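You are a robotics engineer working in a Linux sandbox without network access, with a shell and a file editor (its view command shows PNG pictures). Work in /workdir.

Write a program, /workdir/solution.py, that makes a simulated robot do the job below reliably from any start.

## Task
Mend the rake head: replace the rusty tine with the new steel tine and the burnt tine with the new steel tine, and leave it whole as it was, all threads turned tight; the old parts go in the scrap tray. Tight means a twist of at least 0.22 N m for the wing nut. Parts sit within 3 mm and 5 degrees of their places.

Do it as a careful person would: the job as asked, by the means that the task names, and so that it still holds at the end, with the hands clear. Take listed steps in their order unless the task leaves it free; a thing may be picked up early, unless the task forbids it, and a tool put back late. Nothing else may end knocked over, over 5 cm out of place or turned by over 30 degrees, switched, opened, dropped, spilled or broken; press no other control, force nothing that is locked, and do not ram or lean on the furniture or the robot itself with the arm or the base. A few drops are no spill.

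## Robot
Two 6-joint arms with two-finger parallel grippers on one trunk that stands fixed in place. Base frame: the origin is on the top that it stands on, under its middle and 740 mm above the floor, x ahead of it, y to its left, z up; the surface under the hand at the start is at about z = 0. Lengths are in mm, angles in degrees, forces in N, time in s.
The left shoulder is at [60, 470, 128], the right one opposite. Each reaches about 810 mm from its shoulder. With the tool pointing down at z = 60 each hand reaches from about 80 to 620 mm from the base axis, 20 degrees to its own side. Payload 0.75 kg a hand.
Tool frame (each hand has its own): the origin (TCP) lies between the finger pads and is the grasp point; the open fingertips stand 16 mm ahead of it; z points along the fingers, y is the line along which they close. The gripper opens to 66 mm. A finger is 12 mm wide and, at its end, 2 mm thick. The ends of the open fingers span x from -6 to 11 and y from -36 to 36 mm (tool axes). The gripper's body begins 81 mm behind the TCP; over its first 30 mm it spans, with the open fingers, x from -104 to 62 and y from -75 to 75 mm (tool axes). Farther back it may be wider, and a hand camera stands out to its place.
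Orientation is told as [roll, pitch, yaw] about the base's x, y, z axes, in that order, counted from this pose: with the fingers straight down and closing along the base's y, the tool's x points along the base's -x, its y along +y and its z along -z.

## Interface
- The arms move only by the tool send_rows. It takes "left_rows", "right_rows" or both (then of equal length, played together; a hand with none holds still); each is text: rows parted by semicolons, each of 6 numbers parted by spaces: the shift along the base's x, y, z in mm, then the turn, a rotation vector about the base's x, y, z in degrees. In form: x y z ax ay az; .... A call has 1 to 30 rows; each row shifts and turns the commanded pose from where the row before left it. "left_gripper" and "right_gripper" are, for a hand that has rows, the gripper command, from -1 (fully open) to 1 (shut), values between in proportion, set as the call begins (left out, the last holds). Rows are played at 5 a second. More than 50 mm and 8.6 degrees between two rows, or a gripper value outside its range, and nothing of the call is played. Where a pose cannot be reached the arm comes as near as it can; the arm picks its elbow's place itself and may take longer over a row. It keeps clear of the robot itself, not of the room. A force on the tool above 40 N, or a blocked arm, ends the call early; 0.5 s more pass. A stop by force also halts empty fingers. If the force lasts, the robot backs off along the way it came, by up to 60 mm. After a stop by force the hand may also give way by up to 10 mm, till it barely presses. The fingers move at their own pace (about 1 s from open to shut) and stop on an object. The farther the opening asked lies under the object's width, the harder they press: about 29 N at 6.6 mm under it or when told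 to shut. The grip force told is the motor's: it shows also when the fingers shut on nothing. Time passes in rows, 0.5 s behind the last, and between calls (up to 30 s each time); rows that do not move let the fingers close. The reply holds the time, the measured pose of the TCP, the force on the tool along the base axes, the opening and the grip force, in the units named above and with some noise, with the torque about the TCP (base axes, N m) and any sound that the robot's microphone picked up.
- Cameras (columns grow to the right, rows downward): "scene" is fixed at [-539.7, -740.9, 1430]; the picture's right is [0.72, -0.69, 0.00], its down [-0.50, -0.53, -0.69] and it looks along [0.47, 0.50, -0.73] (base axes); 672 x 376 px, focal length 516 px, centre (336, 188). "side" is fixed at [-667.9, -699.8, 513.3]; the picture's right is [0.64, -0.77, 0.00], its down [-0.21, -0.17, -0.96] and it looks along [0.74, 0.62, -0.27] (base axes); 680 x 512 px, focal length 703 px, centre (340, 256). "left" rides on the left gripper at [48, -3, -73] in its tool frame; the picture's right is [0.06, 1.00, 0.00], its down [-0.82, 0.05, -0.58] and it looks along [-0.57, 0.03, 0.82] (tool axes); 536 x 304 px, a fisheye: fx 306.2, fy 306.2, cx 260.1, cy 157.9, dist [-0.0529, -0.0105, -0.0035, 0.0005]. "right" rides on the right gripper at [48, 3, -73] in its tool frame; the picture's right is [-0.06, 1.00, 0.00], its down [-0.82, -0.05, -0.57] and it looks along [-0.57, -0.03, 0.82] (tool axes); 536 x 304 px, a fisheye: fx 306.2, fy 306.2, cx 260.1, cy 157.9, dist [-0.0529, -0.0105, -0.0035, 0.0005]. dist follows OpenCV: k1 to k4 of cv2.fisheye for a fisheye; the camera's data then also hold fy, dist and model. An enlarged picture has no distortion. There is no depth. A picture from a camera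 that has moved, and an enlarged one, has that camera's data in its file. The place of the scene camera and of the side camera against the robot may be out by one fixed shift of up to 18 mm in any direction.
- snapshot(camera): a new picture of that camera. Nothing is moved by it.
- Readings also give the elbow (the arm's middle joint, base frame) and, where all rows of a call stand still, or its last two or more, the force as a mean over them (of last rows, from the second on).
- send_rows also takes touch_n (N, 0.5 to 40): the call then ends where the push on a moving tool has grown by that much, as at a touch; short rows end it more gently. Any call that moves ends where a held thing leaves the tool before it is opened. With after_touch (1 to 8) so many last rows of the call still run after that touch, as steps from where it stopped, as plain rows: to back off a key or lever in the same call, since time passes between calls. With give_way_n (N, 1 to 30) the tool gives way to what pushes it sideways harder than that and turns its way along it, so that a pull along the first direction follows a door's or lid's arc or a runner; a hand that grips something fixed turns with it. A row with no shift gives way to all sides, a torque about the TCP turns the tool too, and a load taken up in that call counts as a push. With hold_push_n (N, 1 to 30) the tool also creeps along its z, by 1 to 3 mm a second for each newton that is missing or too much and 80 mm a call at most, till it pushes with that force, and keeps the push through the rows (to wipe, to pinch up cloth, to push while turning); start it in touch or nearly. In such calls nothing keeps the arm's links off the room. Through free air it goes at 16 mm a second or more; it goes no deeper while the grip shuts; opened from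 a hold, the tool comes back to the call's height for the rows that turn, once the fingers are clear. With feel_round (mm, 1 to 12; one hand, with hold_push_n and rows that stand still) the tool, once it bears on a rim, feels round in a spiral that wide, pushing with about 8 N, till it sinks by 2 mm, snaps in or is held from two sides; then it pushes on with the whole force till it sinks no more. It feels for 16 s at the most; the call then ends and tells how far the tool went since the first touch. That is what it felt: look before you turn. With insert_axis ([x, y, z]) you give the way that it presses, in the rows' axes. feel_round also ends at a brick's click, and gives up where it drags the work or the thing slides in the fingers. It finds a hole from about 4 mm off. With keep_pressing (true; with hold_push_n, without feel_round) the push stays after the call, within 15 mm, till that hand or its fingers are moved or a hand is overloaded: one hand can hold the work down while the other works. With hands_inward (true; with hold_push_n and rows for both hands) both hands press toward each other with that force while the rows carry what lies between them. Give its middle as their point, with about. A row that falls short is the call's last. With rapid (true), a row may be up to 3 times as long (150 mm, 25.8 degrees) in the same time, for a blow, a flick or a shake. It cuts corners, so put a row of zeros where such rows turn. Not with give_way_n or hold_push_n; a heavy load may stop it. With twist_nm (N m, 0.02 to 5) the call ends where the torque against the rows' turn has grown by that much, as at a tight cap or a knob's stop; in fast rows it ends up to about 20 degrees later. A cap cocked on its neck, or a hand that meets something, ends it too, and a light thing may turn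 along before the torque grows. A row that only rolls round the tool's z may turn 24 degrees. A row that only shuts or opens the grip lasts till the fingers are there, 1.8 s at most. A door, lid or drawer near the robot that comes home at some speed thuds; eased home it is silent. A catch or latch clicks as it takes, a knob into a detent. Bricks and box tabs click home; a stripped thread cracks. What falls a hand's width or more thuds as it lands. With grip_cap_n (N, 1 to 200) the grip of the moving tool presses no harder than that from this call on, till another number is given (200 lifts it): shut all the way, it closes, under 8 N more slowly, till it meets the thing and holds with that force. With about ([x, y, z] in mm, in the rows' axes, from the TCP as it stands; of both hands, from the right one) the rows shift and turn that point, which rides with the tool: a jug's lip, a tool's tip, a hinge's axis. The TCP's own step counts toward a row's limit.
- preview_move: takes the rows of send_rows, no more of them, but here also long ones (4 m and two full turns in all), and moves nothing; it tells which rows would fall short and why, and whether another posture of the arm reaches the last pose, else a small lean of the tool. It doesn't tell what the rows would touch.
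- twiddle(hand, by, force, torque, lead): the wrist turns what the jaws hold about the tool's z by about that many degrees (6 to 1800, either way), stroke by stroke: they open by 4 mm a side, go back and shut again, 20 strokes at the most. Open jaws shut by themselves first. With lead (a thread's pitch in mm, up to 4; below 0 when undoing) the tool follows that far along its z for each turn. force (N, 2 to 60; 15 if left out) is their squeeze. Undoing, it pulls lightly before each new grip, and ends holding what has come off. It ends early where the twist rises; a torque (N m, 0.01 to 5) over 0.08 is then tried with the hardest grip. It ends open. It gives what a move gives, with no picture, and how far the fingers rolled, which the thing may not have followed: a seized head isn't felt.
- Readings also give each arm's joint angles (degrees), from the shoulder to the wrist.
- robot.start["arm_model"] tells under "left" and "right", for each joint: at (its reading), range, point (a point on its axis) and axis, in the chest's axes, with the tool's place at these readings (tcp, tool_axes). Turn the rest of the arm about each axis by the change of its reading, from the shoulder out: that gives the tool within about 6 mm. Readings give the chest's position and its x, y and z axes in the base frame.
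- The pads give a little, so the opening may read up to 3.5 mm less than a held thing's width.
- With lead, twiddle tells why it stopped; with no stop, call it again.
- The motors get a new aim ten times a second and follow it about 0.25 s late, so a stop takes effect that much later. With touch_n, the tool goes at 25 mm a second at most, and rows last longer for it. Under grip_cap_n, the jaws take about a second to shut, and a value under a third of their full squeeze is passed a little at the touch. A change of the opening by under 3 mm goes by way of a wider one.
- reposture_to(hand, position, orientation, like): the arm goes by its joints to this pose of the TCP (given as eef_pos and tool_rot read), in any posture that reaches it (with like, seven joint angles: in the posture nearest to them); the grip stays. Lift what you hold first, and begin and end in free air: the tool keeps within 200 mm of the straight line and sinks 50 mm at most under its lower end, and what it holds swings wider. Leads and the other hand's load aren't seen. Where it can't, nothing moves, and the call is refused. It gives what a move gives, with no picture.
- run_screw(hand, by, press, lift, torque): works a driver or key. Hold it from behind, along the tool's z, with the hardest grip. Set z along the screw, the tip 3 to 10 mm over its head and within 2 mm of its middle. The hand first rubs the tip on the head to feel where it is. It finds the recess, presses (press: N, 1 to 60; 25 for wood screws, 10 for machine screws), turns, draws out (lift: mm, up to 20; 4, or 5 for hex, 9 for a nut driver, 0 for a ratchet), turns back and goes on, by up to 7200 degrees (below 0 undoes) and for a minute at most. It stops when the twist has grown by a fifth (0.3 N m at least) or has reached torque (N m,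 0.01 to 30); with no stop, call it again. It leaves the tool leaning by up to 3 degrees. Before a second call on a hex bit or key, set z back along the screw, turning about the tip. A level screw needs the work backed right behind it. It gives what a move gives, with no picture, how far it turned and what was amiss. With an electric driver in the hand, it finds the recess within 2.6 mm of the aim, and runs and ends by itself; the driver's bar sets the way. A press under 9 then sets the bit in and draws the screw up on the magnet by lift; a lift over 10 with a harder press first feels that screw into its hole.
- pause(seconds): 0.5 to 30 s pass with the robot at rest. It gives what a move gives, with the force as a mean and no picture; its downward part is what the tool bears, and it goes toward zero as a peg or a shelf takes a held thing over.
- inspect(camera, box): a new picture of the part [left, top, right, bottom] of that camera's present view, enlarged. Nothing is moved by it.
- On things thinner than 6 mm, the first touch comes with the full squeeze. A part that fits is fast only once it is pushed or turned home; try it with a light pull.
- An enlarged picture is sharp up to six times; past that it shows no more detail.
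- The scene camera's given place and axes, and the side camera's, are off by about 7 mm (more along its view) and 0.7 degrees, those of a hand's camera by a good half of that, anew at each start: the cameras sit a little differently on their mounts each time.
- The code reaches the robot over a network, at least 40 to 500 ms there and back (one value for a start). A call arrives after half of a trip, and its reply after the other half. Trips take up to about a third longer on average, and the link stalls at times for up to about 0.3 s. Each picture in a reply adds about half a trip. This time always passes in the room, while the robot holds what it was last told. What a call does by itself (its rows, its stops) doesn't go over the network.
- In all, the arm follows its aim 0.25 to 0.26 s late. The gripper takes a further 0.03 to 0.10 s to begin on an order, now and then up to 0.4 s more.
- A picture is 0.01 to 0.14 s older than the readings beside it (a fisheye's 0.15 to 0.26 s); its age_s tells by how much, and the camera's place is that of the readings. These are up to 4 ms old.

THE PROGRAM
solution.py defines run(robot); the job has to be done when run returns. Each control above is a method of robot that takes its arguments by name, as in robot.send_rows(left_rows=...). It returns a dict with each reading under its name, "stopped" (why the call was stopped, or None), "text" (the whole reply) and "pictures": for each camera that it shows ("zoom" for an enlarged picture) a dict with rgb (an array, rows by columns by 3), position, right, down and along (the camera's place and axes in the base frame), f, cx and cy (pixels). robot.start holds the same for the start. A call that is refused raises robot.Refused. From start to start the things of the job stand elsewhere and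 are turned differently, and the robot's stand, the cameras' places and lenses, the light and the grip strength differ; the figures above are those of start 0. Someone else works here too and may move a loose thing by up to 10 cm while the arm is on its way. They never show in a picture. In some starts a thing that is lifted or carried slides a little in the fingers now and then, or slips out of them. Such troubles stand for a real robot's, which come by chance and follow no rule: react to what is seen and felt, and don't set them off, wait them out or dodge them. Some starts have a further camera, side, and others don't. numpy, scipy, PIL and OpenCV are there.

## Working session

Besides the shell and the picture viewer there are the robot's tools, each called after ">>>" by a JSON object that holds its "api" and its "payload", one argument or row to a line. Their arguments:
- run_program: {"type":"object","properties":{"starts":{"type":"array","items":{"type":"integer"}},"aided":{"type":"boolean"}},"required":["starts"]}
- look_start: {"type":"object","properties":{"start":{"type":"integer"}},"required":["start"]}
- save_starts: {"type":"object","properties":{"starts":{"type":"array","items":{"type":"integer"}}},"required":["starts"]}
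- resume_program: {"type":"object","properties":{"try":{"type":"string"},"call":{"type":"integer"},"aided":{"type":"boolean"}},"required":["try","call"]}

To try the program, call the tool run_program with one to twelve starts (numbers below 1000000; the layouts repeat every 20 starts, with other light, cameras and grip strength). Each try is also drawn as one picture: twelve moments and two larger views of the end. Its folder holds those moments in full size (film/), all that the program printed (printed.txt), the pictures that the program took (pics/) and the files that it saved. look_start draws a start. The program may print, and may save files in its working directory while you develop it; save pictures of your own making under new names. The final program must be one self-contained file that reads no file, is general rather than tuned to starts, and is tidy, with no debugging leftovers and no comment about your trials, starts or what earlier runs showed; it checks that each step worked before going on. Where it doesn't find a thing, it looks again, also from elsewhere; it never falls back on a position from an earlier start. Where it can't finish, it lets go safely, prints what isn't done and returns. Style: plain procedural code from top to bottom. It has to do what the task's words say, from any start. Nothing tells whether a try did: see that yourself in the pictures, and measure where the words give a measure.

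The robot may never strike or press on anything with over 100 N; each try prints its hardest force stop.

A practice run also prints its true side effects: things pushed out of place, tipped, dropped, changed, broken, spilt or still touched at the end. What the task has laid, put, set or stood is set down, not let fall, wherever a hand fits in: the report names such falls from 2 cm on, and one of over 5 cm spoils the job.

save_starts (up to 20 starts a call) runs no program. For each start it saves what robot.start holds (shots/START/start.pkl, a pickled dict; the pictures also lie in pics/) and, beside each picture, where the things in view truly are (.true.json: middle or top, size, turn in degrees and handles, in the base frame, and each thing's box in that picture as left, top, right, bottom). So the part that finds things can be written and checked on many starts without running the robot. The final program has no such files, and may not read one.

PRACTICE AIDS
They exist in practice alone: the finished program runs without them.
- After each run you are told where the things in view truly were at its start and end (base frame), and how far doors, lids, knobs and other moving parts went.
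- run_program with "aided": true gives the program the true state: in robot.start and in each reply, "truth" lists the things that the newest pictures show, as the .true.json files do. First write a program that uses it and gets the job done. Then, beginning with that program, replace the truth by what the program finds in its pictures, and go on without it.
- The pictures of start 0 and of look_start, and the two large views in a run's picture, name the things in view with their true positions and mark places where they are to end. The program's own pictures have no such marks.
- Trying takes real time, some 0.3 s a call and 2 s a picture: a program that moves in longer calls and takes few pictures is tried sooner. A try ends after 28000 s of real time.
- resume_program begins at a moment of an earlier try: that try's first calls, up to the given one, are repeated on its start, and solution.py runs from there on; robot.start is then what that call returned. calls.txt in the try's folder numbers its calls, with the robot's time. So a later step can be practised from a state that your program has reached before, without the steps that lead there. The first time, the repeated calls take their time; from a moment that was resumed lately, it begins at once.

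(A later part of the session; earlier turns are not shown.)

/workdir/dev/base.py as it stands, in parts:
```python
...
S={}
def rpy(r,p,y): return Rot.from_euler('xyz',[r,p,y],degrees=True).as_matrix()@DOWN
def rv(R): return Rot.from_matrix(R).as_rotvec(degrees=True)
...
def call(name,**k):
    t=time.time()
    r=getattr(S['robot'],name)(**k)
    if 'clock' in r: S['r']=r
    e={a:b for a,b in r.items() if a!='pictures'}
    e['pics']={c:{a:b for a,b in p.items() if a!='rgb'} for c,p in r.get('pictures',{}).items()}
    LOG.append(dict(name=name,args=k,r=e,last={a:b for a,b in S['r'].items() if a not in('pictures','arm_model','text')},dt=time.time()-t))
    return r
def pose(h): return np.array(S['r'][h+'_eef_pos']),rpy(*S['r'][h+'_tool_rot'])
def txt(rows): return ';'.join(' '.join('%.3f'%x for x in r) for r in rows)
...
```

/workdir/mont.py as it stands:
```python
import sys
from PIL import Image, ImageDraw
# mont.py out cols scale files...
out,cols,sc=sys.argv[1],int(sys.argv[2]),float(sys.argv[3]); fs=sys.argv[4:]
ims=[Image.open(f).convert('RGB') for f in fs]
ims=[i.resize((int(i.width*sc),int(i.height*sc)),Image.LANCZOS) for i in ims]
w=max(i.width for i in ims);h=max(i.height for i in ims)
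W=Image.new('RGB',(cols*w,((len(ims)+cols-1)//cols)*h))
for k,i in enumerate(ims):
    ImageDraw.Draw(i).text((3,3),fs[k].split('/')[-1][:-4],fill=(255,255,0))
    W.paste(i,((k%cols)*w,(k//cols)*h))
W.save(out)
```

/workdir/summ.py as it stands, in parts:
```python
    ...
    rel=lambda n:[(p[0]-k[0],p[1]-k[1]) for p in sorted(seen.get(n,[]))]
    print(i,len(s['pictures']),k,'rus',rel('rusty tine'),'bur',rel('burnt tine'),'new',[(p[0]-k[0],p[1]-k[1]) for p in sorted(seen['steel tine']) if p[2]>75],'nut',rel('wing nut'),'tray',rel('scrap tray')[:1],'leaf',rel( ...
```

```bash
cd /workdir && python3 -c "
import pickle,numpy as np
L=pickle.load(open('runs/003_start0/log.pkl','rb'))
c=0
for i,e in enumerate(L):
    if i<20 or i>48:
        print(i,e['name'],'%.1f'%e['dt'],'%.1f'%(e['last']['clock']-c),e['last']['right_joint angles'],[ (k,v) for k,v in e['r'].items() if not k.startswith(('left','right_','chest','pics','text','clock','stopped','taken'))])
    c=e['last']['clock']
print(L[66]['r']['text'][:300])
" | cut -c1-260
```

```text
0 send_rows 1.6 1.5 [58.7, 24.7, 0.0, 56.9, 0.1, 97.9, 58.7] [("right joints allow a turn about the tool's z of", [110.0, -230.0])]
1 snapshot 2.3 0.0 [58.7, 24.7, 0.0, 56.9, 0.1, 97.9, 58.7] []
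2 send_rows 1.1 1.6 [58.7, 24.8, 0.0, 57.0, 0.1, 97.9, 58.6] [("right joints allow a turn about the tool's z of", [110.0, -230.0])]
3 send_rows 0.8 1.1 [58.6, 25.1, 0.0, 56.9, 0.1, 98.0, 58.6] [("right joints allow a turn about the tool's z of", [110.0, -230.0])]
4 send_rows 0.9 1.0 [58.5, 25.3, 0.0, 56.8, 0.1, 98.2, 58.5] [("right joints allow a turn about the tool's z of", [110.0, -230.0])]
5 send_rows 1.7 1.1 [58.4, 25.6, 0.0, 56.4, 0.1, 98.3, 58.4] [("right joints allow a turn about the tool's z of", [110.0, -230.0])]
6 send_rows 1.0 1.0 [58.3, 25.6, 0.0, 56.4, 0.1, 98.3, 58.3] [("right joints allow a turn about the tool's z of", [110.0, -230.0])]
7 send_rows 1.2 1.1 [58.2, 25.7, 0.0, 56.3, 0.1, 98.3, 58.2] [("right joints allow a turn about the tool's z of", [110.0, -230.0])]
8 send_rows 0.9 1.1 [58.2, 25.7, 0.0, 56.3, 0.1, 98.3, 58.2] [("right joints allow a turn about the tool's z of", [110.0, -230.0])]
9 send_rows 0.8 1.1 [58.2, 25.7, 0.0, 56.3, 0.1, 98.3, 58.2] [("right joints allow a turn about the tool's z of", [110.0, -230.0])]
10 send_rows 1.3 1.0 [58.2, 25.6, 0.0, 56.4, 0.1, 98.2, 58.2] [("right joints allow a turn about the tool's z of", [110.0, -230.0])]
11 send_rows 1.0 1.1 [58.2, 25.6, 0.0, 56.5, 0.1, 98.0, 58.2] [("right joints allow a turn about the tool's z of", [110.0, -230.0])]
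12 send_rows 0.9 1.0 [58.2, 25.6, 0.0, 56.6, 0.1, 98.0, 58.2] [("right joints allow a turn about the tool's z of", [110.0, -230.0])]
13 send_rows 1.0 1.1 [58.3, 25.6, 0.0, 56.8, 0.1, 98.0, 58.3] [("right joints allow a turn about the tool's z of", [110.0, -230.0])]
14 send_rows 0.9 1.0 [58.4, 25.6, 0.0, 57.0, 0.2, 97.9, 58.4] [("right joints allow a turn about the tool's z of", [110.0, -230.0])]
15 send_rows 1.4 1.1 [58.4, 25.6, 0.0, 57.2, 0.2, 97.8, 58.4] [("right joints allow a turn about the tool's z of", [110.0, -230.0])]
16 send_rows 1.1 1.0 [58.4, 25.6, 0.0, 57.2, 0.2, 97.8, 58.4] [("right joints allow a turn about the tool's z of", [110.0, -230.0])]
17 send_rows 1.0 1.2 [58.4, 25.6, 0.0, 57.2, 0.2, 97.7, 58.4] [("right joints allow a turn about the tool's z of", [110.0, -230.0])]
18 send_rows 0.8 1.0 [58.4, 25.5, 0.0, 57.2, 0.2, 97.5, 58.5] [("right joints allow a turn about the tool's z of", [110.0, -230.0])]
19 send_rows 0.8 1.1 [58.4, 25.5, 0.0, 57.2, 0.2, 97.6, 58.5] [("right joints allow a turn about the tool's z of", [110.0, -230.0])]
49 send_rows 0.9 1.0 [58.6, 25.3, 0.0, 57.7, 0.2, 97.2, 58.6] [("right joints allow a turn about the tool's z of", [110.0, -230.0])]
50 snapshot 2.1 0.0 [58.6, 25.3, 0.0, 57.7, 0.2, 97.2, 58.6] []
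51 send_rows 2.1 2.6 [58.5, 25.4, 0.0, 56.9, 1.0, 98.4, 13.7] [("right joints allow a turn about the tool's z of", [160.0, -180.0])]
52 send_rows 1.1 1.2 [58.5, 25.4, 0.0, 55.7, 0.1, 98.7, 13.2] [("right joints allow a turn about the tool's z of", [160.0, -180.0])]
53 snapshot 1.7 0.0 [58.5, 25.4, 0.0, 55.7, 0.1, 98.7, 13.2] []
54 send_rows 2.0 2.7 [58.2, 26.2, 0.0, 55.5, 1.2, 98.9, -31.6] [("right joints allow a turn about the tool's z of", [200.0, -140.0])]
55 send_rows 1.4 1.0 [58.2, 26.1, 0.0, 55.8, -0.2, 97.8, -31.7] [("right joints allow a turn about the tool's z of", [200.0, -140.0])]
56 snapshot 1.8 0.0 [58.2, 26.1, 0.0, 55.8, -0.2, 97.8, -31.7] []
57 send_rows 2.0 2.6 [58.5, 26.1, 0.0, 56.1, 0.6, 98.7, -76.0] [("right joints allow a turn about the tool's z of", [250.0, -90.0])]
58 send_rows 0.9 1.2 [58.6, 26.1, 0.0, 56.2, 0.1, 97.9, -76.8] [("right joints allow a turn about the tool's z of", [250.0, -90.0])]
59 snapshot 1.7 0.0 [58.6, 26.1, 0.0, 56.2, 0.1, 97.9, -76.8] []
60 send_rows 3.6 4.0 [58.3, 26.8, 0.0, 53.5, 1.7, 101.7, -175.2] [('right hand out of reach, approached as far as the arm can', 'row 13 (row 13: joint 6 at its end (1 is at the shoulder); short by 1.0 mm and 4.0 degrees)'), ("right joints allow a turn about th
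61 send_rows 1.1 1.1 [58.3, 26.8, 0.0, 53.4, 1.7, 101.7, -175.2] [('right hand out of reach, approached as far as the arm can', 'row 1 (row 1: joint 6 at its end (1 is at the shoulder); short by 2.0 mm and 7.0 degrees)'), ("right joints allow a turn about the 
62 snapshot 2.2 0.0 [58.3, 26.8, 0.0, 53.4, 1.7, 101.7, -175.2] []
63 send_rows 1.2 1.6 [58.3, 26.9, 0.0, 53.3, 1.7, 101.8, -175.2] [('right hand out of reach, approached as far as the arm can', 'row 1 (row 1: joint 6 at its end (1 is at the shoulder); short by 2.0 mm and 7.0 degrees)'), ("right joints allow a turn about the 
64 send_rows 1.0 1.1 [58.3, 27.0, 0.0, 53.1, 1.7, 101.9, -175.2] [('right hand out of reach, approached as far as the arm can', 'row 1 (row 1: joint 6 at its end (1 is at the shoulder); short by 2.0 mm and 7.0 degrees)'), ("right joints allow a turn about the 
65 snapshot 1.7 0.0 [58.3, 27.0, 0.0, 53.1, 1.7, 101.9, -175.2] []
66 send_rows 0.9 1.6 [58.3, 27.0, 0.0, 53.1, 1.7, 101.7, -175.2] [('right hand out of reach, approached as far as the arm can', 'row 1 (row 1: joint 6 at its end (1 is at the shoulder); short by 3.0 mm and 8.0 degrees)'), ("right joints allow a turn about the 
67 send_rows 0.9 1.0 [58.7, 27.0, 0.0, 53.1, 1.5, 101.7, -175.3] [('right hand out of reach, approached as far as the arm can', 'row 1 (row 1: joint 6 at its end (1 is at the shoulder); short by 2.0 mm and 8.0 degrees)'), ("right joints allow a turn about the 
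68 send_rows 0.9 1.1 [58.8, 27.0, 0.0, 53.2, 1.4, 101.6, -175.3] [('right hand out of reach, approached as far as the arm can', 'row 1 (row 1: joint 6 at its end (1 is at the shoulder); short by 6.0 mm and 8.0 degrees)'), ("right joints allow a turn about the 
69 send_rows 1.8 1.1 [59.0, 27.1, 0.0, 53.1, 1.3, 102.0, -175.3] [('right hand out of reach, approached as far as the arm can', 'row 1 (row 1: joint 6 at its end (1 is at the shoulder); short by 5.0 mm and 8.0 degrees)'), ("right joints allow a turn about the 
70 snapshot 1.7 0.0 [59.0, 27.1, 0.0, 53.1, 1.3, 102.0, -175.3] []
71 send_rows 1.4 1.5 [59.3, 27.1, 0.0, 53.0, 1.0, 102.0, -175.3] [('right hand out of reach, approached as far as the arm can', 'row 1 (row 1: joint 6 at its end (1 is at the shoulder); short by 7.0 mm and 7.0 degrees)'), ("right joints allow a turn about the 
72 send_rows 0.9 1.1 [59.4, 27.1, 0.0, 53.0, 1.0, 102.0, -175.3] [('right hand out of reach, approached as far as the arm can', 'row 1 (row 1: joint 6 at its end (1 is at the shoulder); short by 7.0 mm and 7.0 degrees)'), ("right joints allow a turn about the 
73 snapshot 1.6 0.0 [59.4, 27.1, 0.0, 53.0, 1.0, 102.0, -175.3] []
74 inspect 1.9 0.0 [59.4, 27.1, 0.0, 53.0, 1.0, 102.0, -175.3] [('1.75 times; it has an f, cx and cy of its own', '')]
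75 send_rows 1.7 2.1 [59.7, 27.1, 0.0, 53.0, 0.7, 101.9, -175.3] [('right hand out of reach, approached as far as the arm can', 'row 1 (row 1: joint 6 at its end (1 is at the shoulder); short by 6.0 mm and 8.0 degrees)'), ("right joints allow a turn about the 
76 send_rows 1.9 1.0 [59.8, 27.1, 0.0, 53.0, 0.7, 101.9, -175.3] [('right hand out of reach, approached as far as the arm can', 'row 1 (row 1: joint 6 at its end (1 is at the shoulder); short by 5.0 mm and 8.0 degrees)'), ("right joints allow a turn about the 
77 snapshot 1.6 0.0 [59.8, 27.1, 0.0, 53.0, 0.7, 101.9, -175.3] []
78 send_rows 2.4 3.6 [59.9, 27.1, 0.0, 53.0, 0.7, 102.0, -175.3] [("right joints allow a turn about the tool's z of", [350.0, 0.0])]
79 snapshot 2.3 0.0 [59.9, 27.1, 0.0, 53.0, 0.7, 102.0, -175.3] []
80 inspect 1.5 0.0 [59.9, 27.1, 0.0, 53.0, 0.7, 102.0, -175.3] [('5.79 times; it has an f, cx and cy of its own', '')]
81 send_rows 2.2 3.9 [59.9, 27.1, 0.0, 53.0, 0.8, 101.8, -175.3] [("right joints allow a turn about the tool's z of", [350.0, 0.0])]
82 inspect 1.7 0.0 [59.9, 27.1, 0.0, 53.0, 0.8, 101.8, -175.3] [('3.62 times; it has an f, cx and cy of its own', '')]
clock: 73.6
left_eef_pos: [287.2, 207.2, 298.0]
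left_tool_rot: [0.9, 0.8, -0.2]
left_force: [0.0, -0.2, -0.2]
left_wrist_torque: [0.0, 0.03, 0.04]
left_gripper_width: 66.0
left_grasp_force: 0.0
left_joint angles: [49.2, 0.0, 0.0, 76.5, 0.0, 104.7, 48.9]
left_elbow: [99.0, 425.0, 427.8]
right_eef_pos
```

View /workdir/pics/m.png

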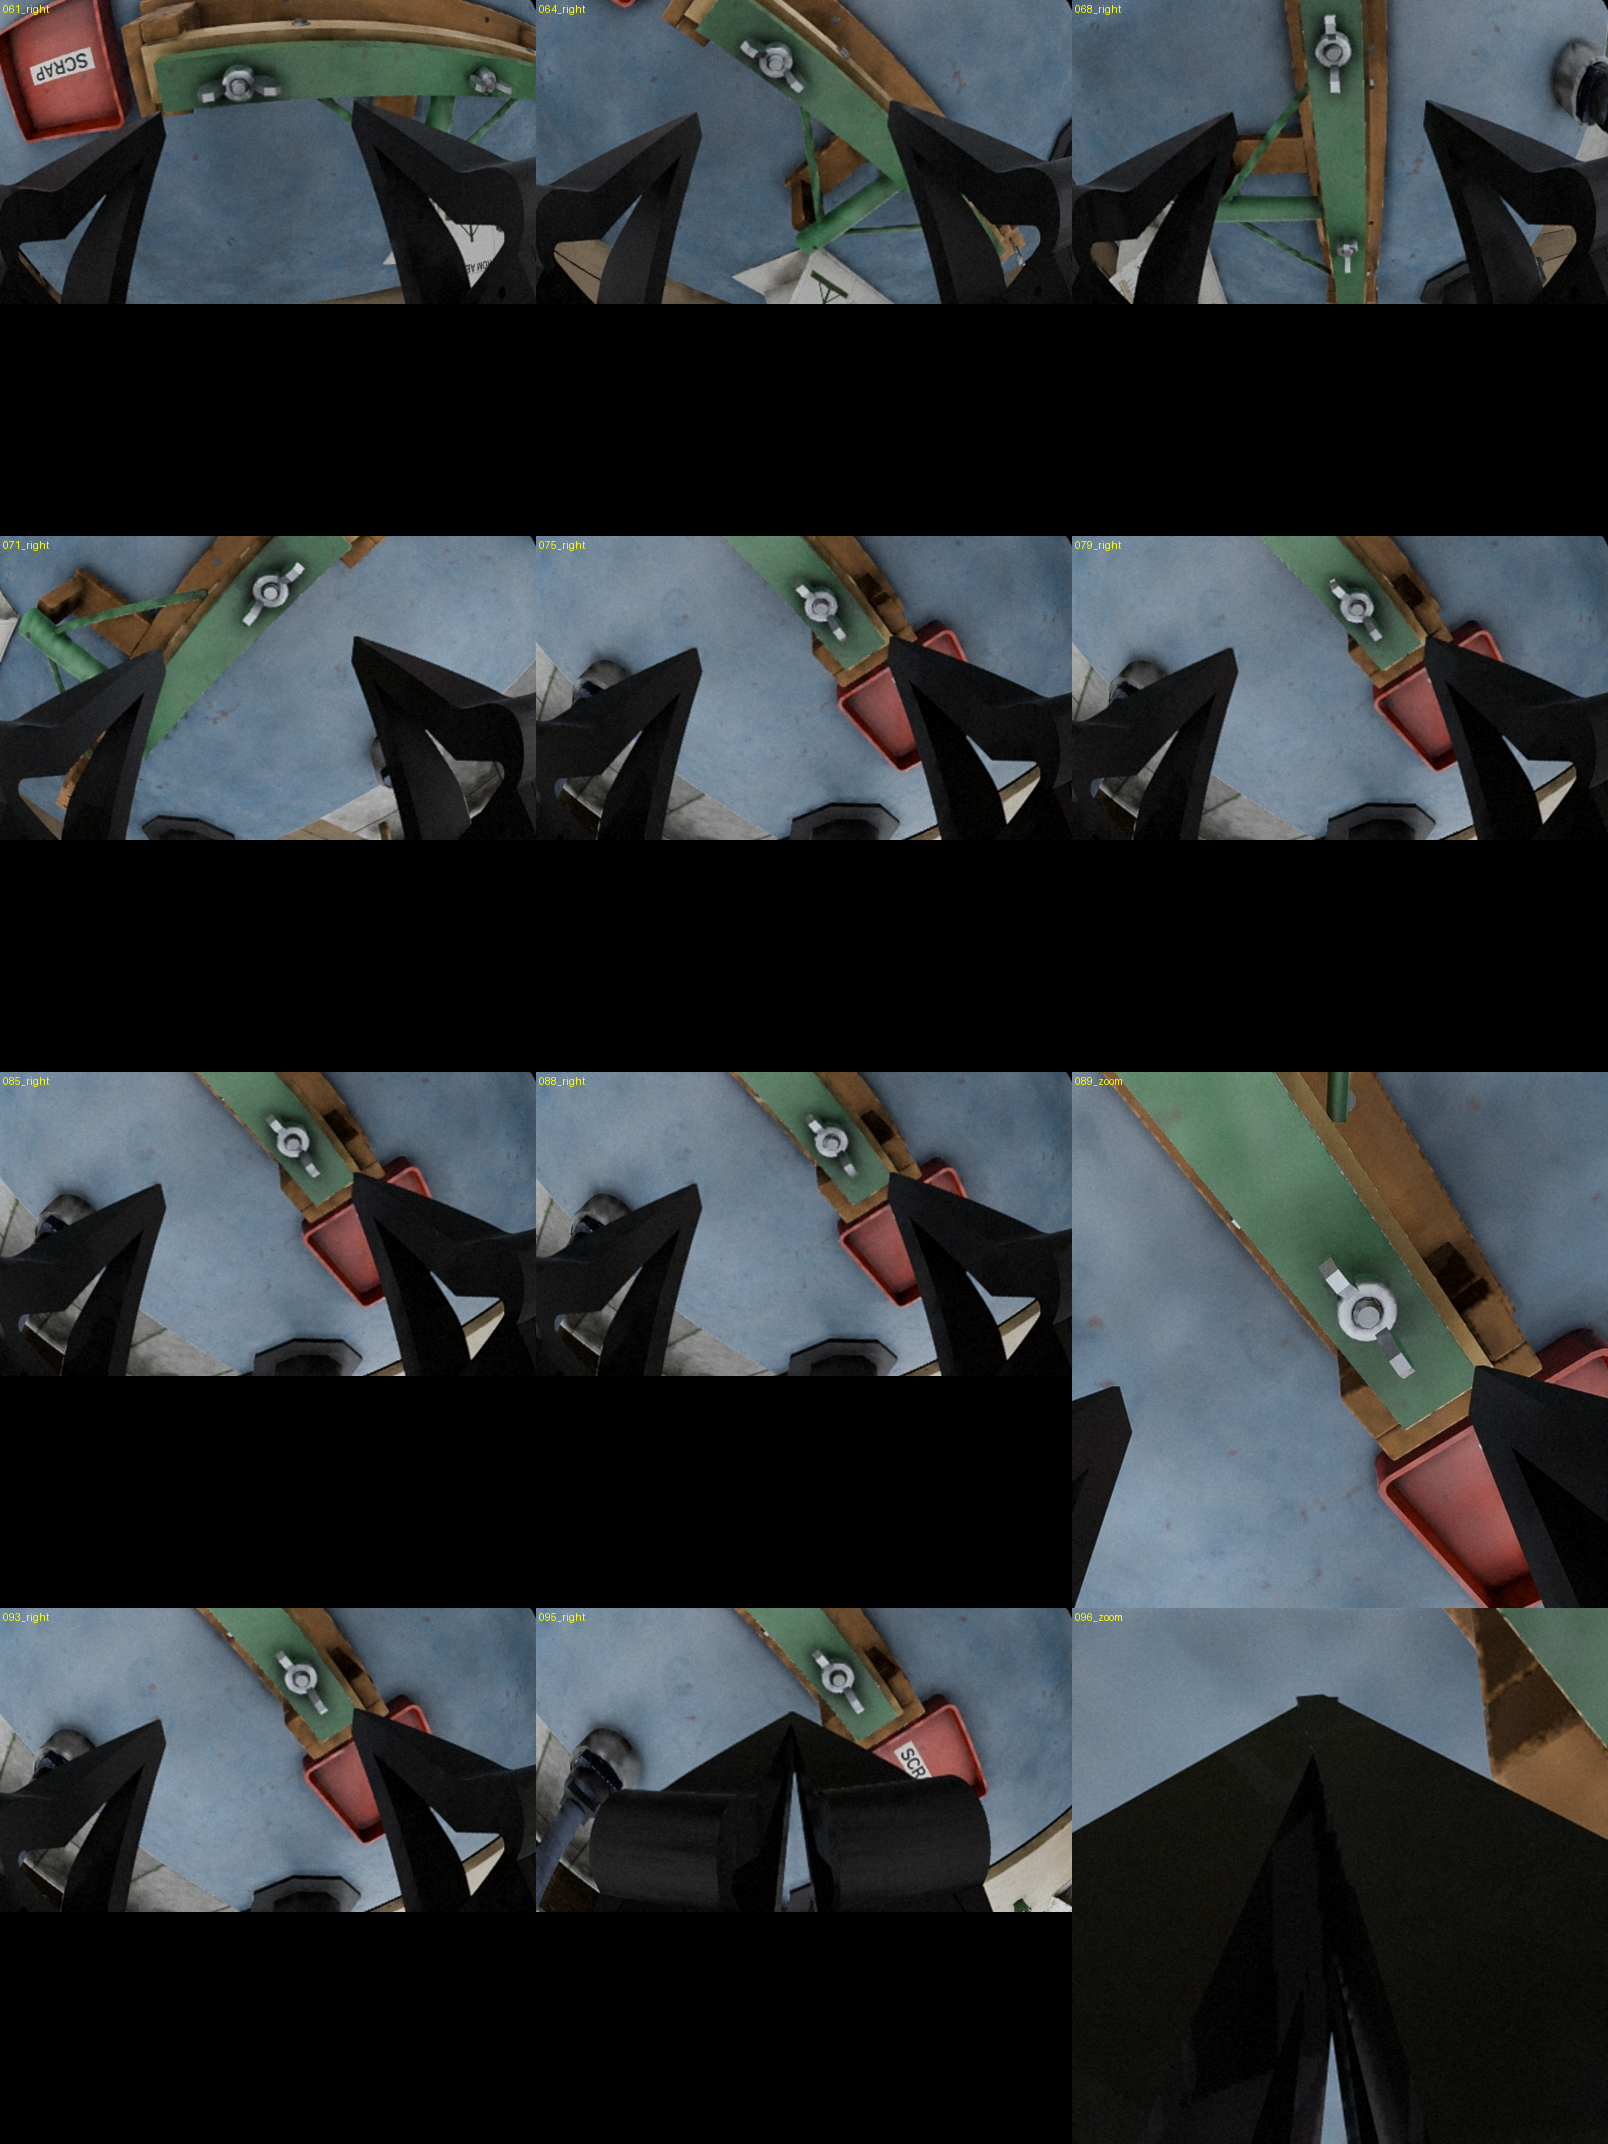

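```bash
cd /workdir && cat >> dev/base.py <<'E'
def yawof(h):
    y=S['r'][h+'_tool_rot'][2];q=S['r'][h+'_joint angles']
    g=(q[0]-q[6]) if h=='right' else (q[6]-q[0])
    return y+360*round((g-y)/360)
def go(h,p,e,**k):
    p0,_=pose(h);e0=np.array(S['r'][h+'_tool_rot']);e0[2]=yawof(h);e=np.array(e,float)
    d=np.array(p)-p0
    n=int(max(1,np.ceil(np.linalg.norm(d)/35),np.ceil(np.abs(e-e0).sum()/8.3)))
    rows=[list(d/n)+list(rv(rpy(*(e0+(e-e0)*(i+1)/n))@rpy(*(e0+(e-e0)*i/n)).T)) for i in range(n)]+[[0]*6]
    for i in range(0,len(rows),30):
        r=call('send_rows',**{h+'_rows':txt(rows[i:i+30])},**k)
        if r['stopped']: print('STOP',r['stopped']); break
    return r
E
cat > dev/e2.py <<'E'
def main(robot):
    h='right'
    go(h,[230,-20,280],[0,0,0]);call('snapshot',camera=h)
    go(h,[200,-50,190],[0,-10,0]);call('snapshot',camera=h)
    go(h,[200,-50,110],[0,-35,0]);call('snapshot',camera=h)
    call('inspect',camera=h,box=[130,40,400,200])
    go(h,[220,-60,110],[0,-55,0]);call('snapshot',camera=h)
    call('inspect',camera=h,box=[190,60,330,200])
    go(h,[220,-60,230],[0,-10,0])
    go(h,[310,-100,200],[0,0,90]);call('snapshot',camera=h)
    call('inspect',camera=h,box=[180,40,340,200])
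    go(h,[310,-260,200],[0,0,90]);call('snapshot',camera=h)
    go(h,[310,-260,250],[0,0,0]);call('snapshot',camera=h)
    h='left'
    go(h,[310,100,280],[0,0,0]);call('snapshot',camera=h)
    go(h,[330,150,220],[0,0,-90]);call('snapshot',camera=h)
    go(h,[310,260,200],[0,0,-90]);call('snapshot',camera=h)
    go(h,[270,446,200],[0,0,0]);call('snapshot',camera=h)
    call('inspect',camera=h,box=[130,0,400,200])
E
cat dev/base.py dev/e2.py > solution.py
```

```text
(no output)
```

>>> {"api": "run_program", "payload": {
  "starts": [0,1]
}}

```text
start 0: the program ran to its end; ended at 36 s after 27 calls; force stops 0; side effects: none; picture: runs/004_start0/film.png
truly, at the start (base frame, mm): steel tine middle [310.0, 280.0, 72.0], turned -90.0 degrees; steel tine middle [310.0, 240.0, 72.0], turned -90.0 degrees; steel tine middle [310.0, 200.0, 72.0], turned -90.0 degrees; steel tine middle [310.0, 160.0, 72.0], turned -90.0 degrees; steel tine middle [310.0, 120.0, 72.0], turned -90.0 degrees; steel tine middle [286.0, 474.0, 79.0], turned -90.0 degrees; steel tine middle [310.0, 40.0, 72.0], turned -90.0 degrees; steel tine middle [286.0, 418.0, 79.0], turned -90.0 degrees; steel tine middle [310.0, -40.0, 72.0], turned -90.0 degrees; steel tine middle [310.0, -80.0, 72.0], turned -90.0 degrees; keeper strip middle [310.0, 100.0, 127.0], turned -90.0 degrees; wing nut middle [310.0, 260.0, 144.0], turned -90.0 degrees; wing nut middle [310.0, 100.0, 144.0], turned -90.0 degrees; wing nut middle [310.0, -60.0, 144.0], turned -90.0 degrees; rusty tine middle [310.0, 80.0, 72.0], turned -90.0 degrees; burnt tine middle [310.0, 0.0, 72.0], turned -90.0 degrees
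truly, at the end (base frame, mm): steel tine middle [310.0, 280.0, 72.0], turned -90.0 degrees; steel tine middle [310.0, 240.0, 72.0], turned -90.0 degrees; steel tine middle [310.0, 200.0, 72.0], turned -90.0 degrees; steel tine middle [310.0, 160.0, 72.0], turned -90.0 degrees; steel tine middle [310.0, 120.0, 72.0], turned -90.0 degrees; steel tine middle [286.0, 474.0, 79.0], turned -90.0 degrees; steel tine middle [310.0, 40.0, 72.0], turned -90.0 degrees; steel tine middle [286.0, 418.0, 79.0], turned -90.0 degrees; steel tine middle [310.0, -40.0, 72.0], turned -90.0 degrees; steel tine middle [310.0, -80.0, 72.0], turned -90.0 degrees; keeper strip middle [310.0, 100.0, 127.0], turned -90.0 degrees; wing nut middle [310.0, 260.0, 144.0], turned -90.0 degrees; wing nut middle [310.0, 100.0, 144.0], turned -90.0 degrees; wing nut middle [310.0, -60.0, 144.0], turned -90.0 degrees; rusty tine middle [310.0, 80.0, 72.0], turned -90.0 degrees; burnt tine middle [310.0, 0.0, 72.0], turned -90.0 degrees

start 1: the program ran to its end; ended at 31 s after 27 calls; force stops 0; side effects: none; picture: runs/004_start1/film.png
truly, at the start (base frame, mm): steel tine middle [286.0, 474.0, 79.0], turned -90.0 degrees; steel tine middle [310.0, 40.0, 72.0], turned -90.0 degrees; steel tine middle [286.0, 418.0, 79.0], turned -90.0 degrees; keeper strip middle [310.0, 100.0, 127.0], turned -90.0 degrees; wing nut middle [310.0, 260.0, 144.0], turned -90.0 degrees; wing nut middle [310.0, 100.0, 144.0], turned -90.0 degrees; wing nut middle [310.0, -60.0, 144.0], turned -90.0 degrees; rusty tine middle [310.0, 80.0, 72.0], turned -90.0 degrees; scrap tray top [310.0, -265.0, 4.0], turned -90.0 degrees; rake beam middle [375.0, 100.0, 114.0], turned -90.0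 degrees; scrap tray middle [310.0, -265.0, 15.0], turned -90.0 degrees; leaflet middle [644.0, 365.0, 133.0], turned -88.0 degrees
truly, at the end (base frame, mm): steel tine middle [286.0, 474.0, 79.0], turned -90.0 degrees; steel tine middle [310.0, 40.0, 72.0], turned -90.0 degrees; steel tine middle [286.0, 418.0, 79.0], turned -90.0 degrees; keeper strip middle [310.0, 100.0, 127.0], turned -90.0 degrees; wing nut middle [310.0, 260.0, 144.0], turned -90.0 degrees; wing nut middle [310.0, 100.0, 144.0], turned -90.0 degrees; wing nut middle [310.0, -60.0, 144.0], turned -90.0 degrees; rusty tine middle [310.0, 80.0, 72.0], turned -90.0 degrees; scrap tray top [310.0, -265.0, 4.0], turned -90.0 degrees; scrap tray middle [310.0, -265.0, 15.0], turned -90.0 degrees; rake beam middle [375.0, 100.0, 114.0], turned -90.0 degrees; leaflet middle [644.0, 365.0, 133.0], turned -88.0 degrees
```

```bash
cd /workdir; ls runs; d=$(ls -d runs/*start1 | tail -1); cat $d/printed.txt; python3 -c "
import pickle,glob
for d in sorted(glob.glob('runs/*'))[-2:]: print(sum(e['dt'] for e in pickle.load(open(d+'/log.pkl','rb'))))"; python3 mont.py pics/m.png 4 1 $(ls $d/pics/*.png | grep -v -e 000_ -e zoom); python3 mont.py pics/m2.png 4 1 $d/pics/*zoom.png
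```

```text
002_start2
003_start0
004_start0
004_start1
61.241058588027954
57.19343328475952
```

View /workdir/pics/m.png

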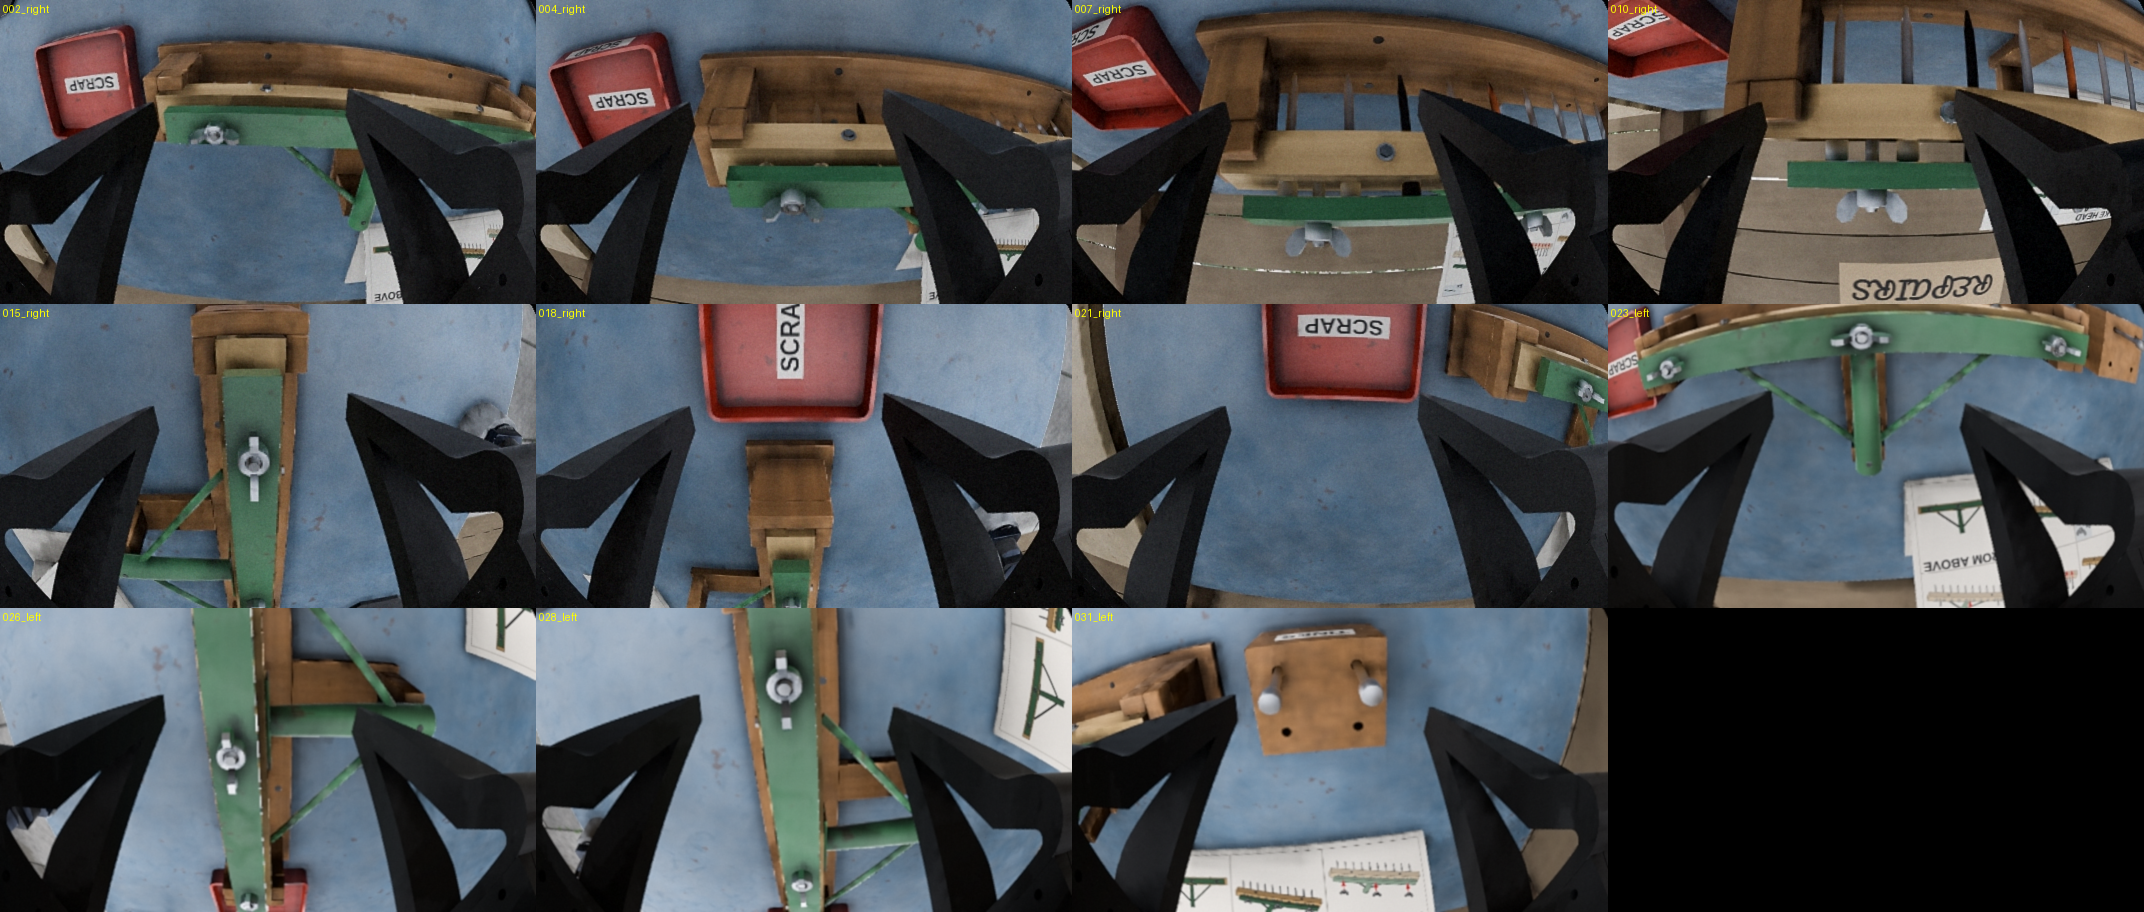

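View /workdir/pics/m2.png

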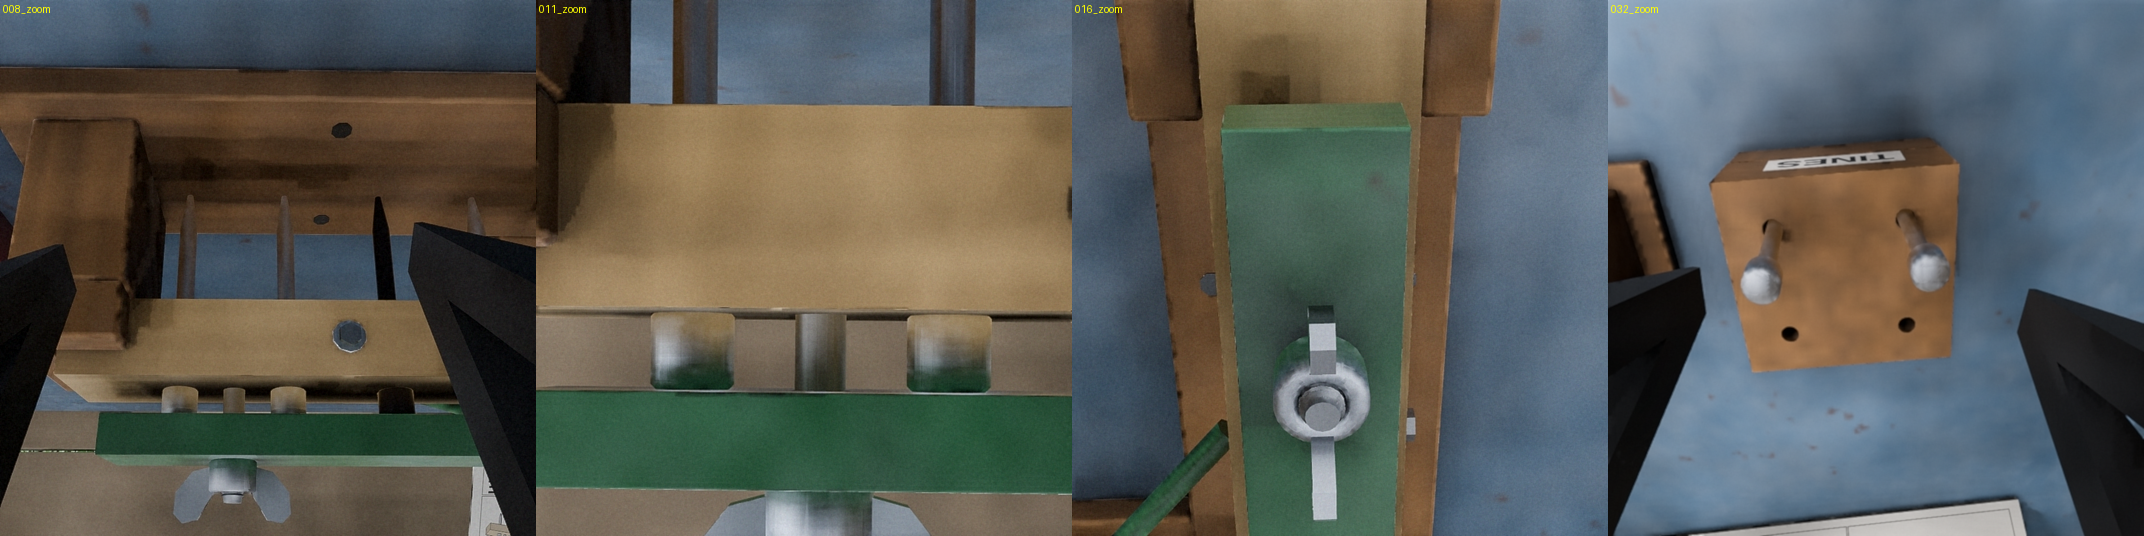

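```bash
cd /workdir && cat > dev/vis0.py <<'E'
import numpy as np, cv2, json
from scipy.spatial.transform import Rotation as Rot
from scipy.ndimage import map_coordinates, gaussian_filter1d
def rv(R): return Rot.from_matrix(R).as_rotvec(degrees=True)
def rm(v): return Rot.from_rotvec(v,degrees=True).as_matrix()
def load(f):
    c=json.load(open(f[:-4]+'.json'));c['rgb']=cv2.imread(f)[...,::-1].copy()
    R=np.array([c['right'],c['down'],c['along']]).T;u,_,v=np.linalg.svd(R)
    c['R']=u@v;c['p']=np.array(c['position'],float);return c
def project(c,P):
    q=(np.asarray(P,float)-c['p'])@c['R']
    if 'dist' in c:
        r=np.hypot(q[...,0],q[...,1])+1e-9;t=np.arctan2(r,q[...,2]);k=c['dist'];s=t*t
        g=t*(1+s*(k[0]+s*(k[1]+s*(k[2]+s*k[3]))))/r
        g=np.where(t<1.35,g,1e3)
    else: g=1/np.maximum(q[...,2],1e-3)
    return q[...,:2]*(g*c['f'])[...,None]+[c['cx']-.5,c['cy']-.5]
def rays(c,uv):
    m=(np.asarray(uv,float)-[c['cx']-.5,c['cy']-.5])/c['f']
    if 'dist' in c:
        d=np.linalg.norm(m,axis=-1)+1e-9;t=d.copy();k=c['dist']
        for _ in range(8):
            s=t*t;t=np.minimum(d/(1+s*(k[0]+s*(k[1]+s*(k[2]+s*k[3])))),1.5)
        m=m*(np.tan(t)/d)[...,None]
    v=np.concatenate([m,np.ones(m.shape[:-1]+(1,))],-1)
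    return (v/np.linalg.norm(v,axis=-1,keepdims=True))@c['R'].T
def onplane(c,uv,z,ax=2):
    d=rays(c,uv);return c['p']+d*((z-c['p'][ax])/d[...,ax])[...,None]
def sample(img,uv):
    sh=uv.shape[:-1];u=uv.reshape(-1,2).astype(np.float32)
    return np.stack([map_coordinates(img[...,k],[u[:,1],u[:,0]],order=1,mode='nearest') for k in range(3)],-1).reshape(sh+(3,))
TABLE,GREEN,TAN,BROWN,OTHER=range(5)
CHROMA=np.array([[-.22,.22],[-.38,-.2],[.2,-.42],[.42,-.5],[0,0]])
def chroma(v):
    l=np.log(v+6);return np.stack([l[...,0]-l[...,1],l[...,2]-l[...,1]],-1)
def cast(o,d,B):
    lo=np.array([b[1] for b in B],float);hi=np.array([b[2] for b in B],float)
    inv=1/np.where(np.abs(d)<1e-9,1e-9,d)[:,None,:]
    a=(lo-o)*inv;b=(hi-o)*inv
    t0=np.minimum(a,b).max(-1);t1=np.maximum(a,b).min(-1)
    t=np.where((t1>t0)&(t0>0),t0,np.inf);i=t.argmin(1)
    t=t[np.arange(len(d)),i]
    return t,np.where(np.isfinite(t),np.array([b[0] for b in B])[i],OTHER)
def edge_points(B,fr=None):
    P=[];T=[];I=[]
    for n,(k,lo,hi) in enumerate(B):
        if k in(OTHER,TABLE): continue
        for ax in range(3):
            m=max(2,int((hi[ax]-lo[ax])/(4 if hi[ax]-lo[ax]>120 else 2.5)));s=(np.arange(m)+.5)/m
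            for a in(0,1):
                for b in(0,1):
                    f=np.zeros((m,3));f[:,ax]=s;f[:,(ax+1)%3]=a;f[:,(ax+2)%3]=b
                    P.append(f);T.append(np.tile(np.eye(3)[ax],(m,1)));I.append(np.full(m,n))
    return np.concatenate(P),np.concatenate(T),np.concatenate(I)
def place(B,F,I):
    lo=np.array([b[1] for b in B],float);hi=np.array([b[2] for b in B],float)
    return lo[I]+F*(hi[I]-lo[I])
def match(c,B,reach,E=None):
    F,T,I=E or edge_points(B);P=place(B,F,I)
    img=c['rgb'].astype(np.float32);H,W=img.shape[:2]
    uv=project(c,P);ok=(uv>3).all(1)&(uv<[W-4,H-4]).all(1)
    F,T,I,P,uv=F[ok],T[ok],I[ok],P[ok],uv[ok]
    t=project(c,P+T*.5)-uv;ln=np.linalg.norm(t,axis=1)+1e-9;t/=ln[:,None];n=t[:,::-1]*[1,-1]
    dist=np.linalg.norm(P-c['p'],axis=1)
    ok=(cast(c['p'],(P-c['p'])/dist[:,None],B)[0]>dist-.3)&(ln>.1*c['f']/dist)
    ka,kb,ka2,kb2=[cast(c['p'],rays(c,uv+n*s),B)[1] for s in(-.3,.3,-3,3)]
    ok&=(ka!=kb)&(ka!=OTHER)&(kb!=OTHER)&(ka==ka2)&(kb==kb2)
    F,I,P,uv,n,t,ka,kb=[x[ok] for x in(F,I,P,uv,n,t,ka,kb)]
    s=np.arange(-reach-5,reach+5.01,.5)
    L=sum(sample(img,uv[:,None]+s[None,:,None]*n[:,None]+t[:,None]*j) for j in(-1,0,1))/3
    e=CHROMA[kb]-CHROMA[ka];m=np.linalg.norm(e,axis=1);e/=m[:,None]
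    ch=chroma(gaussian_filter1d(L,1.5,axis=1));dd=ch[:,8:]-ch[:,:-8]
    g=(dd*e[:,None]).sum(-1)-.7*np.abs((dd*(e[:,::-1]*[1,-1])[:,None]).sum(-1))
    g=np.minimum(g/m[:,None],1.2)*np.exp(-.25*(s[4:-4]/reach)**2)
    j=g[:,6:-6].argmax(1)+10;r=np.arange(len(j));q=g[r,j-4]
    w=L[r[:,None],j[:,None]+np.arange(-6,7)];a=w[:,:2].mean(1);b=w[:,-2:].mean(1)
    u=(b/b.sum(1,keepdims=True).clip(1)-a/a.sum(1,keepdims=True).clip(1))
    u=u/(np.linalg.norm(u,axis=1,keepdims=True)+1e-9)
    v=(w*u[:,None]).sum(-1);va=(a*u).sum(1);vb=(b*u).sum(1)
    fr=((v-va[:,None])/(vb-va+1e-6)[:,None]).clip(-.2,1.2)
    off=s[j]+(.5-fr.mean(1))*6.5
    ok=(q>.3)&(a.max(1)>35)&(b.max(1)>35)&(vb-va>4)
    return dict(F=F[ok],I=I[ok],P=P[ok],n=n[ok],uv=(uv+n*off[:,None])[ok],ka=ka[ok],kb=kb[ok],tried=len(ok))
def moved(c,x): return dict(c,p=c['p']+x[:3],R=rm(x[3:])@c['R'])
def fit(c,B,reaches=(30,20,12,7,4,3,3),prior=(10,10,10,4,4,4)):
    c0=c;x=np.zeros(6);E=edge_points(B);Wp=np.diag(1/np.array(prior,float)**2)
    for reach in reaches:
        M=match(c,B,reach,E)
        res=lambda x:((project(moved(c0,x),M['P'])-M['uv'])*M['n']).sum(1)
        for it in range(5):
            r=res(x);J=np.stack([(res(x+np.eye(6)[k]*.01)-r)/.01 for k in range(6)],1)
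            sc=max(.5,reach/(2+it*1.5));w=1/(1+(r/sc)**2)**2/(sc*3)**2
            Hs=(J.T*w)@J+Wp;x=x-np.linalg.solve(Hs,(J.T*w)@r+Wp@x)
        c=moved(c0,x)
    M['r']=res(x);M['sd']=np.sqrt(np.diag(np.linalg.inv(Hs)));M['x']=x
    return c,M
def overlay(c,B,M=None,z=2):
    im=cv2.resize(c['rgb'],None,fx=z,fy=z,interpolation=cv2.INTER_CUBIC)
    F,T,I=edge_points(B);P=place(B,F,I);d=np.linalg.norm(P-c['p'],axis=1)
    P=P[cast(c['p'],(P-c['p'])/d[:,None],B)[0]>d-.3]
    for u in project(c,P):
        if np.abs(u).max()<3000: cv2.circle(im,tuple(int(round(a)) for a in (u+.5)*z-.5),1,(255,255,0),-1)
    if M:
        for u,r in zip(M['uv'],M['r']): cv2.circle(im,tuple(int(round(a)) for a in (u+.5)*z-.5),1,(0,255,255) if abs(r)<1 else(255,0,0),-1)
    return im
def grid(ims,cols,f):
    h=max(i.shape[0] for i in ims);w=max(i.shape[1] for i in ims)
    W=np.zeros((h*((len(ims)+cols-1)//cols),w*cols,3),np.uint8)
    for k,i in enumerate(ims): W[k//cols*h:k//cols*h+i.shape[0],k%cols*w:k%cols*w+i.shape[1]]=i
    cv2.imwrite(f,W[...,::-1])
E
cat > dev/pnp.py <<'E'
from vis0 import *
from scipy.optimize import least_squares
import sys
d='/workdir/runs/004_start1/pics/'
for n in ['008_zoom','011_zoom','016_zoom','032_zoom']:
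    c=load(d+n+'.png');print(n,c['p'],c['f'],c['cx'],c['cy'])
c=load(d+'002_right.png')
for nm,(u,v) in dict(table=(260,220),green=(280,125),tan=(250,97),brown=(300,70),red=(90,110)).items(): print(nm,c['rgb'][v-1:v+2,u-1:u+2].mean((0,1)).round(),chroma(c['rgb'][v-1:v+2,u-1:u+2].mean((0,1))).round(2))
c=load(d+'015_right.png')
for nm,(u,v) in dict(table=(130,50),green=(252,100),tan=(250,45),brown=(250,15)).items(): print(nm,c['rgb'][v-1:v+2,u-1:u+2].mean((0,1)).round(),chroma(c['rgb'][v-1:v+2,u-1:u+2].mean((0,1))).round(2))
B=[(TABLE,(-400,-900,-10),(500,900,0)),(GREEN,(-15,-205,120),(15,205,134)),(TAN,(-20,-220,80),(20,220,108)),(BROWN,(-45,-250,0),(45,250,10))]
ims=[]
for n in ['002_right','007_right','015_right','018_right']:
    c=load(d+n+'.png');c['p']-=[310,100,0]
    ims.append(overlay(c,B,None,2))
grid(ims,2,'/workdir/pics/m.png')
E
cd dev && python3 pnp.py
```

```text
008_zoom [117.6 -51.3 154. ] 522.5 256.1 346.0
011_zoom [135.  -58.5 111.8] 1100.5 268.0 377.3
016_zoom [ 310.7 -148.2  276.2] 936.8 268.2 398.6
032_zoom [221.5 443.2 275.1] 490.8 255.8 388.5
table [ 71.  92. 111.] [-0.24  0.18]
green [ 76. 111.  91.] [-0.35 -0.19]
tan [61. 46. 27.] [ 0.25 -0.46]
brown [83. 58. 37.] [ 0.33 -0.41]
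red [168.  89.  87.] [ 0.6  -0.02]
table [ 87. 107. 127.] [-0.2   0.16]
green [ 74. 101.  88.] [-0.29 -0.14]
tan [141. 120.  85.] [ 0.16 -0.33]
brown [122.  88.  58.] [ 0.31 -0.39]
```

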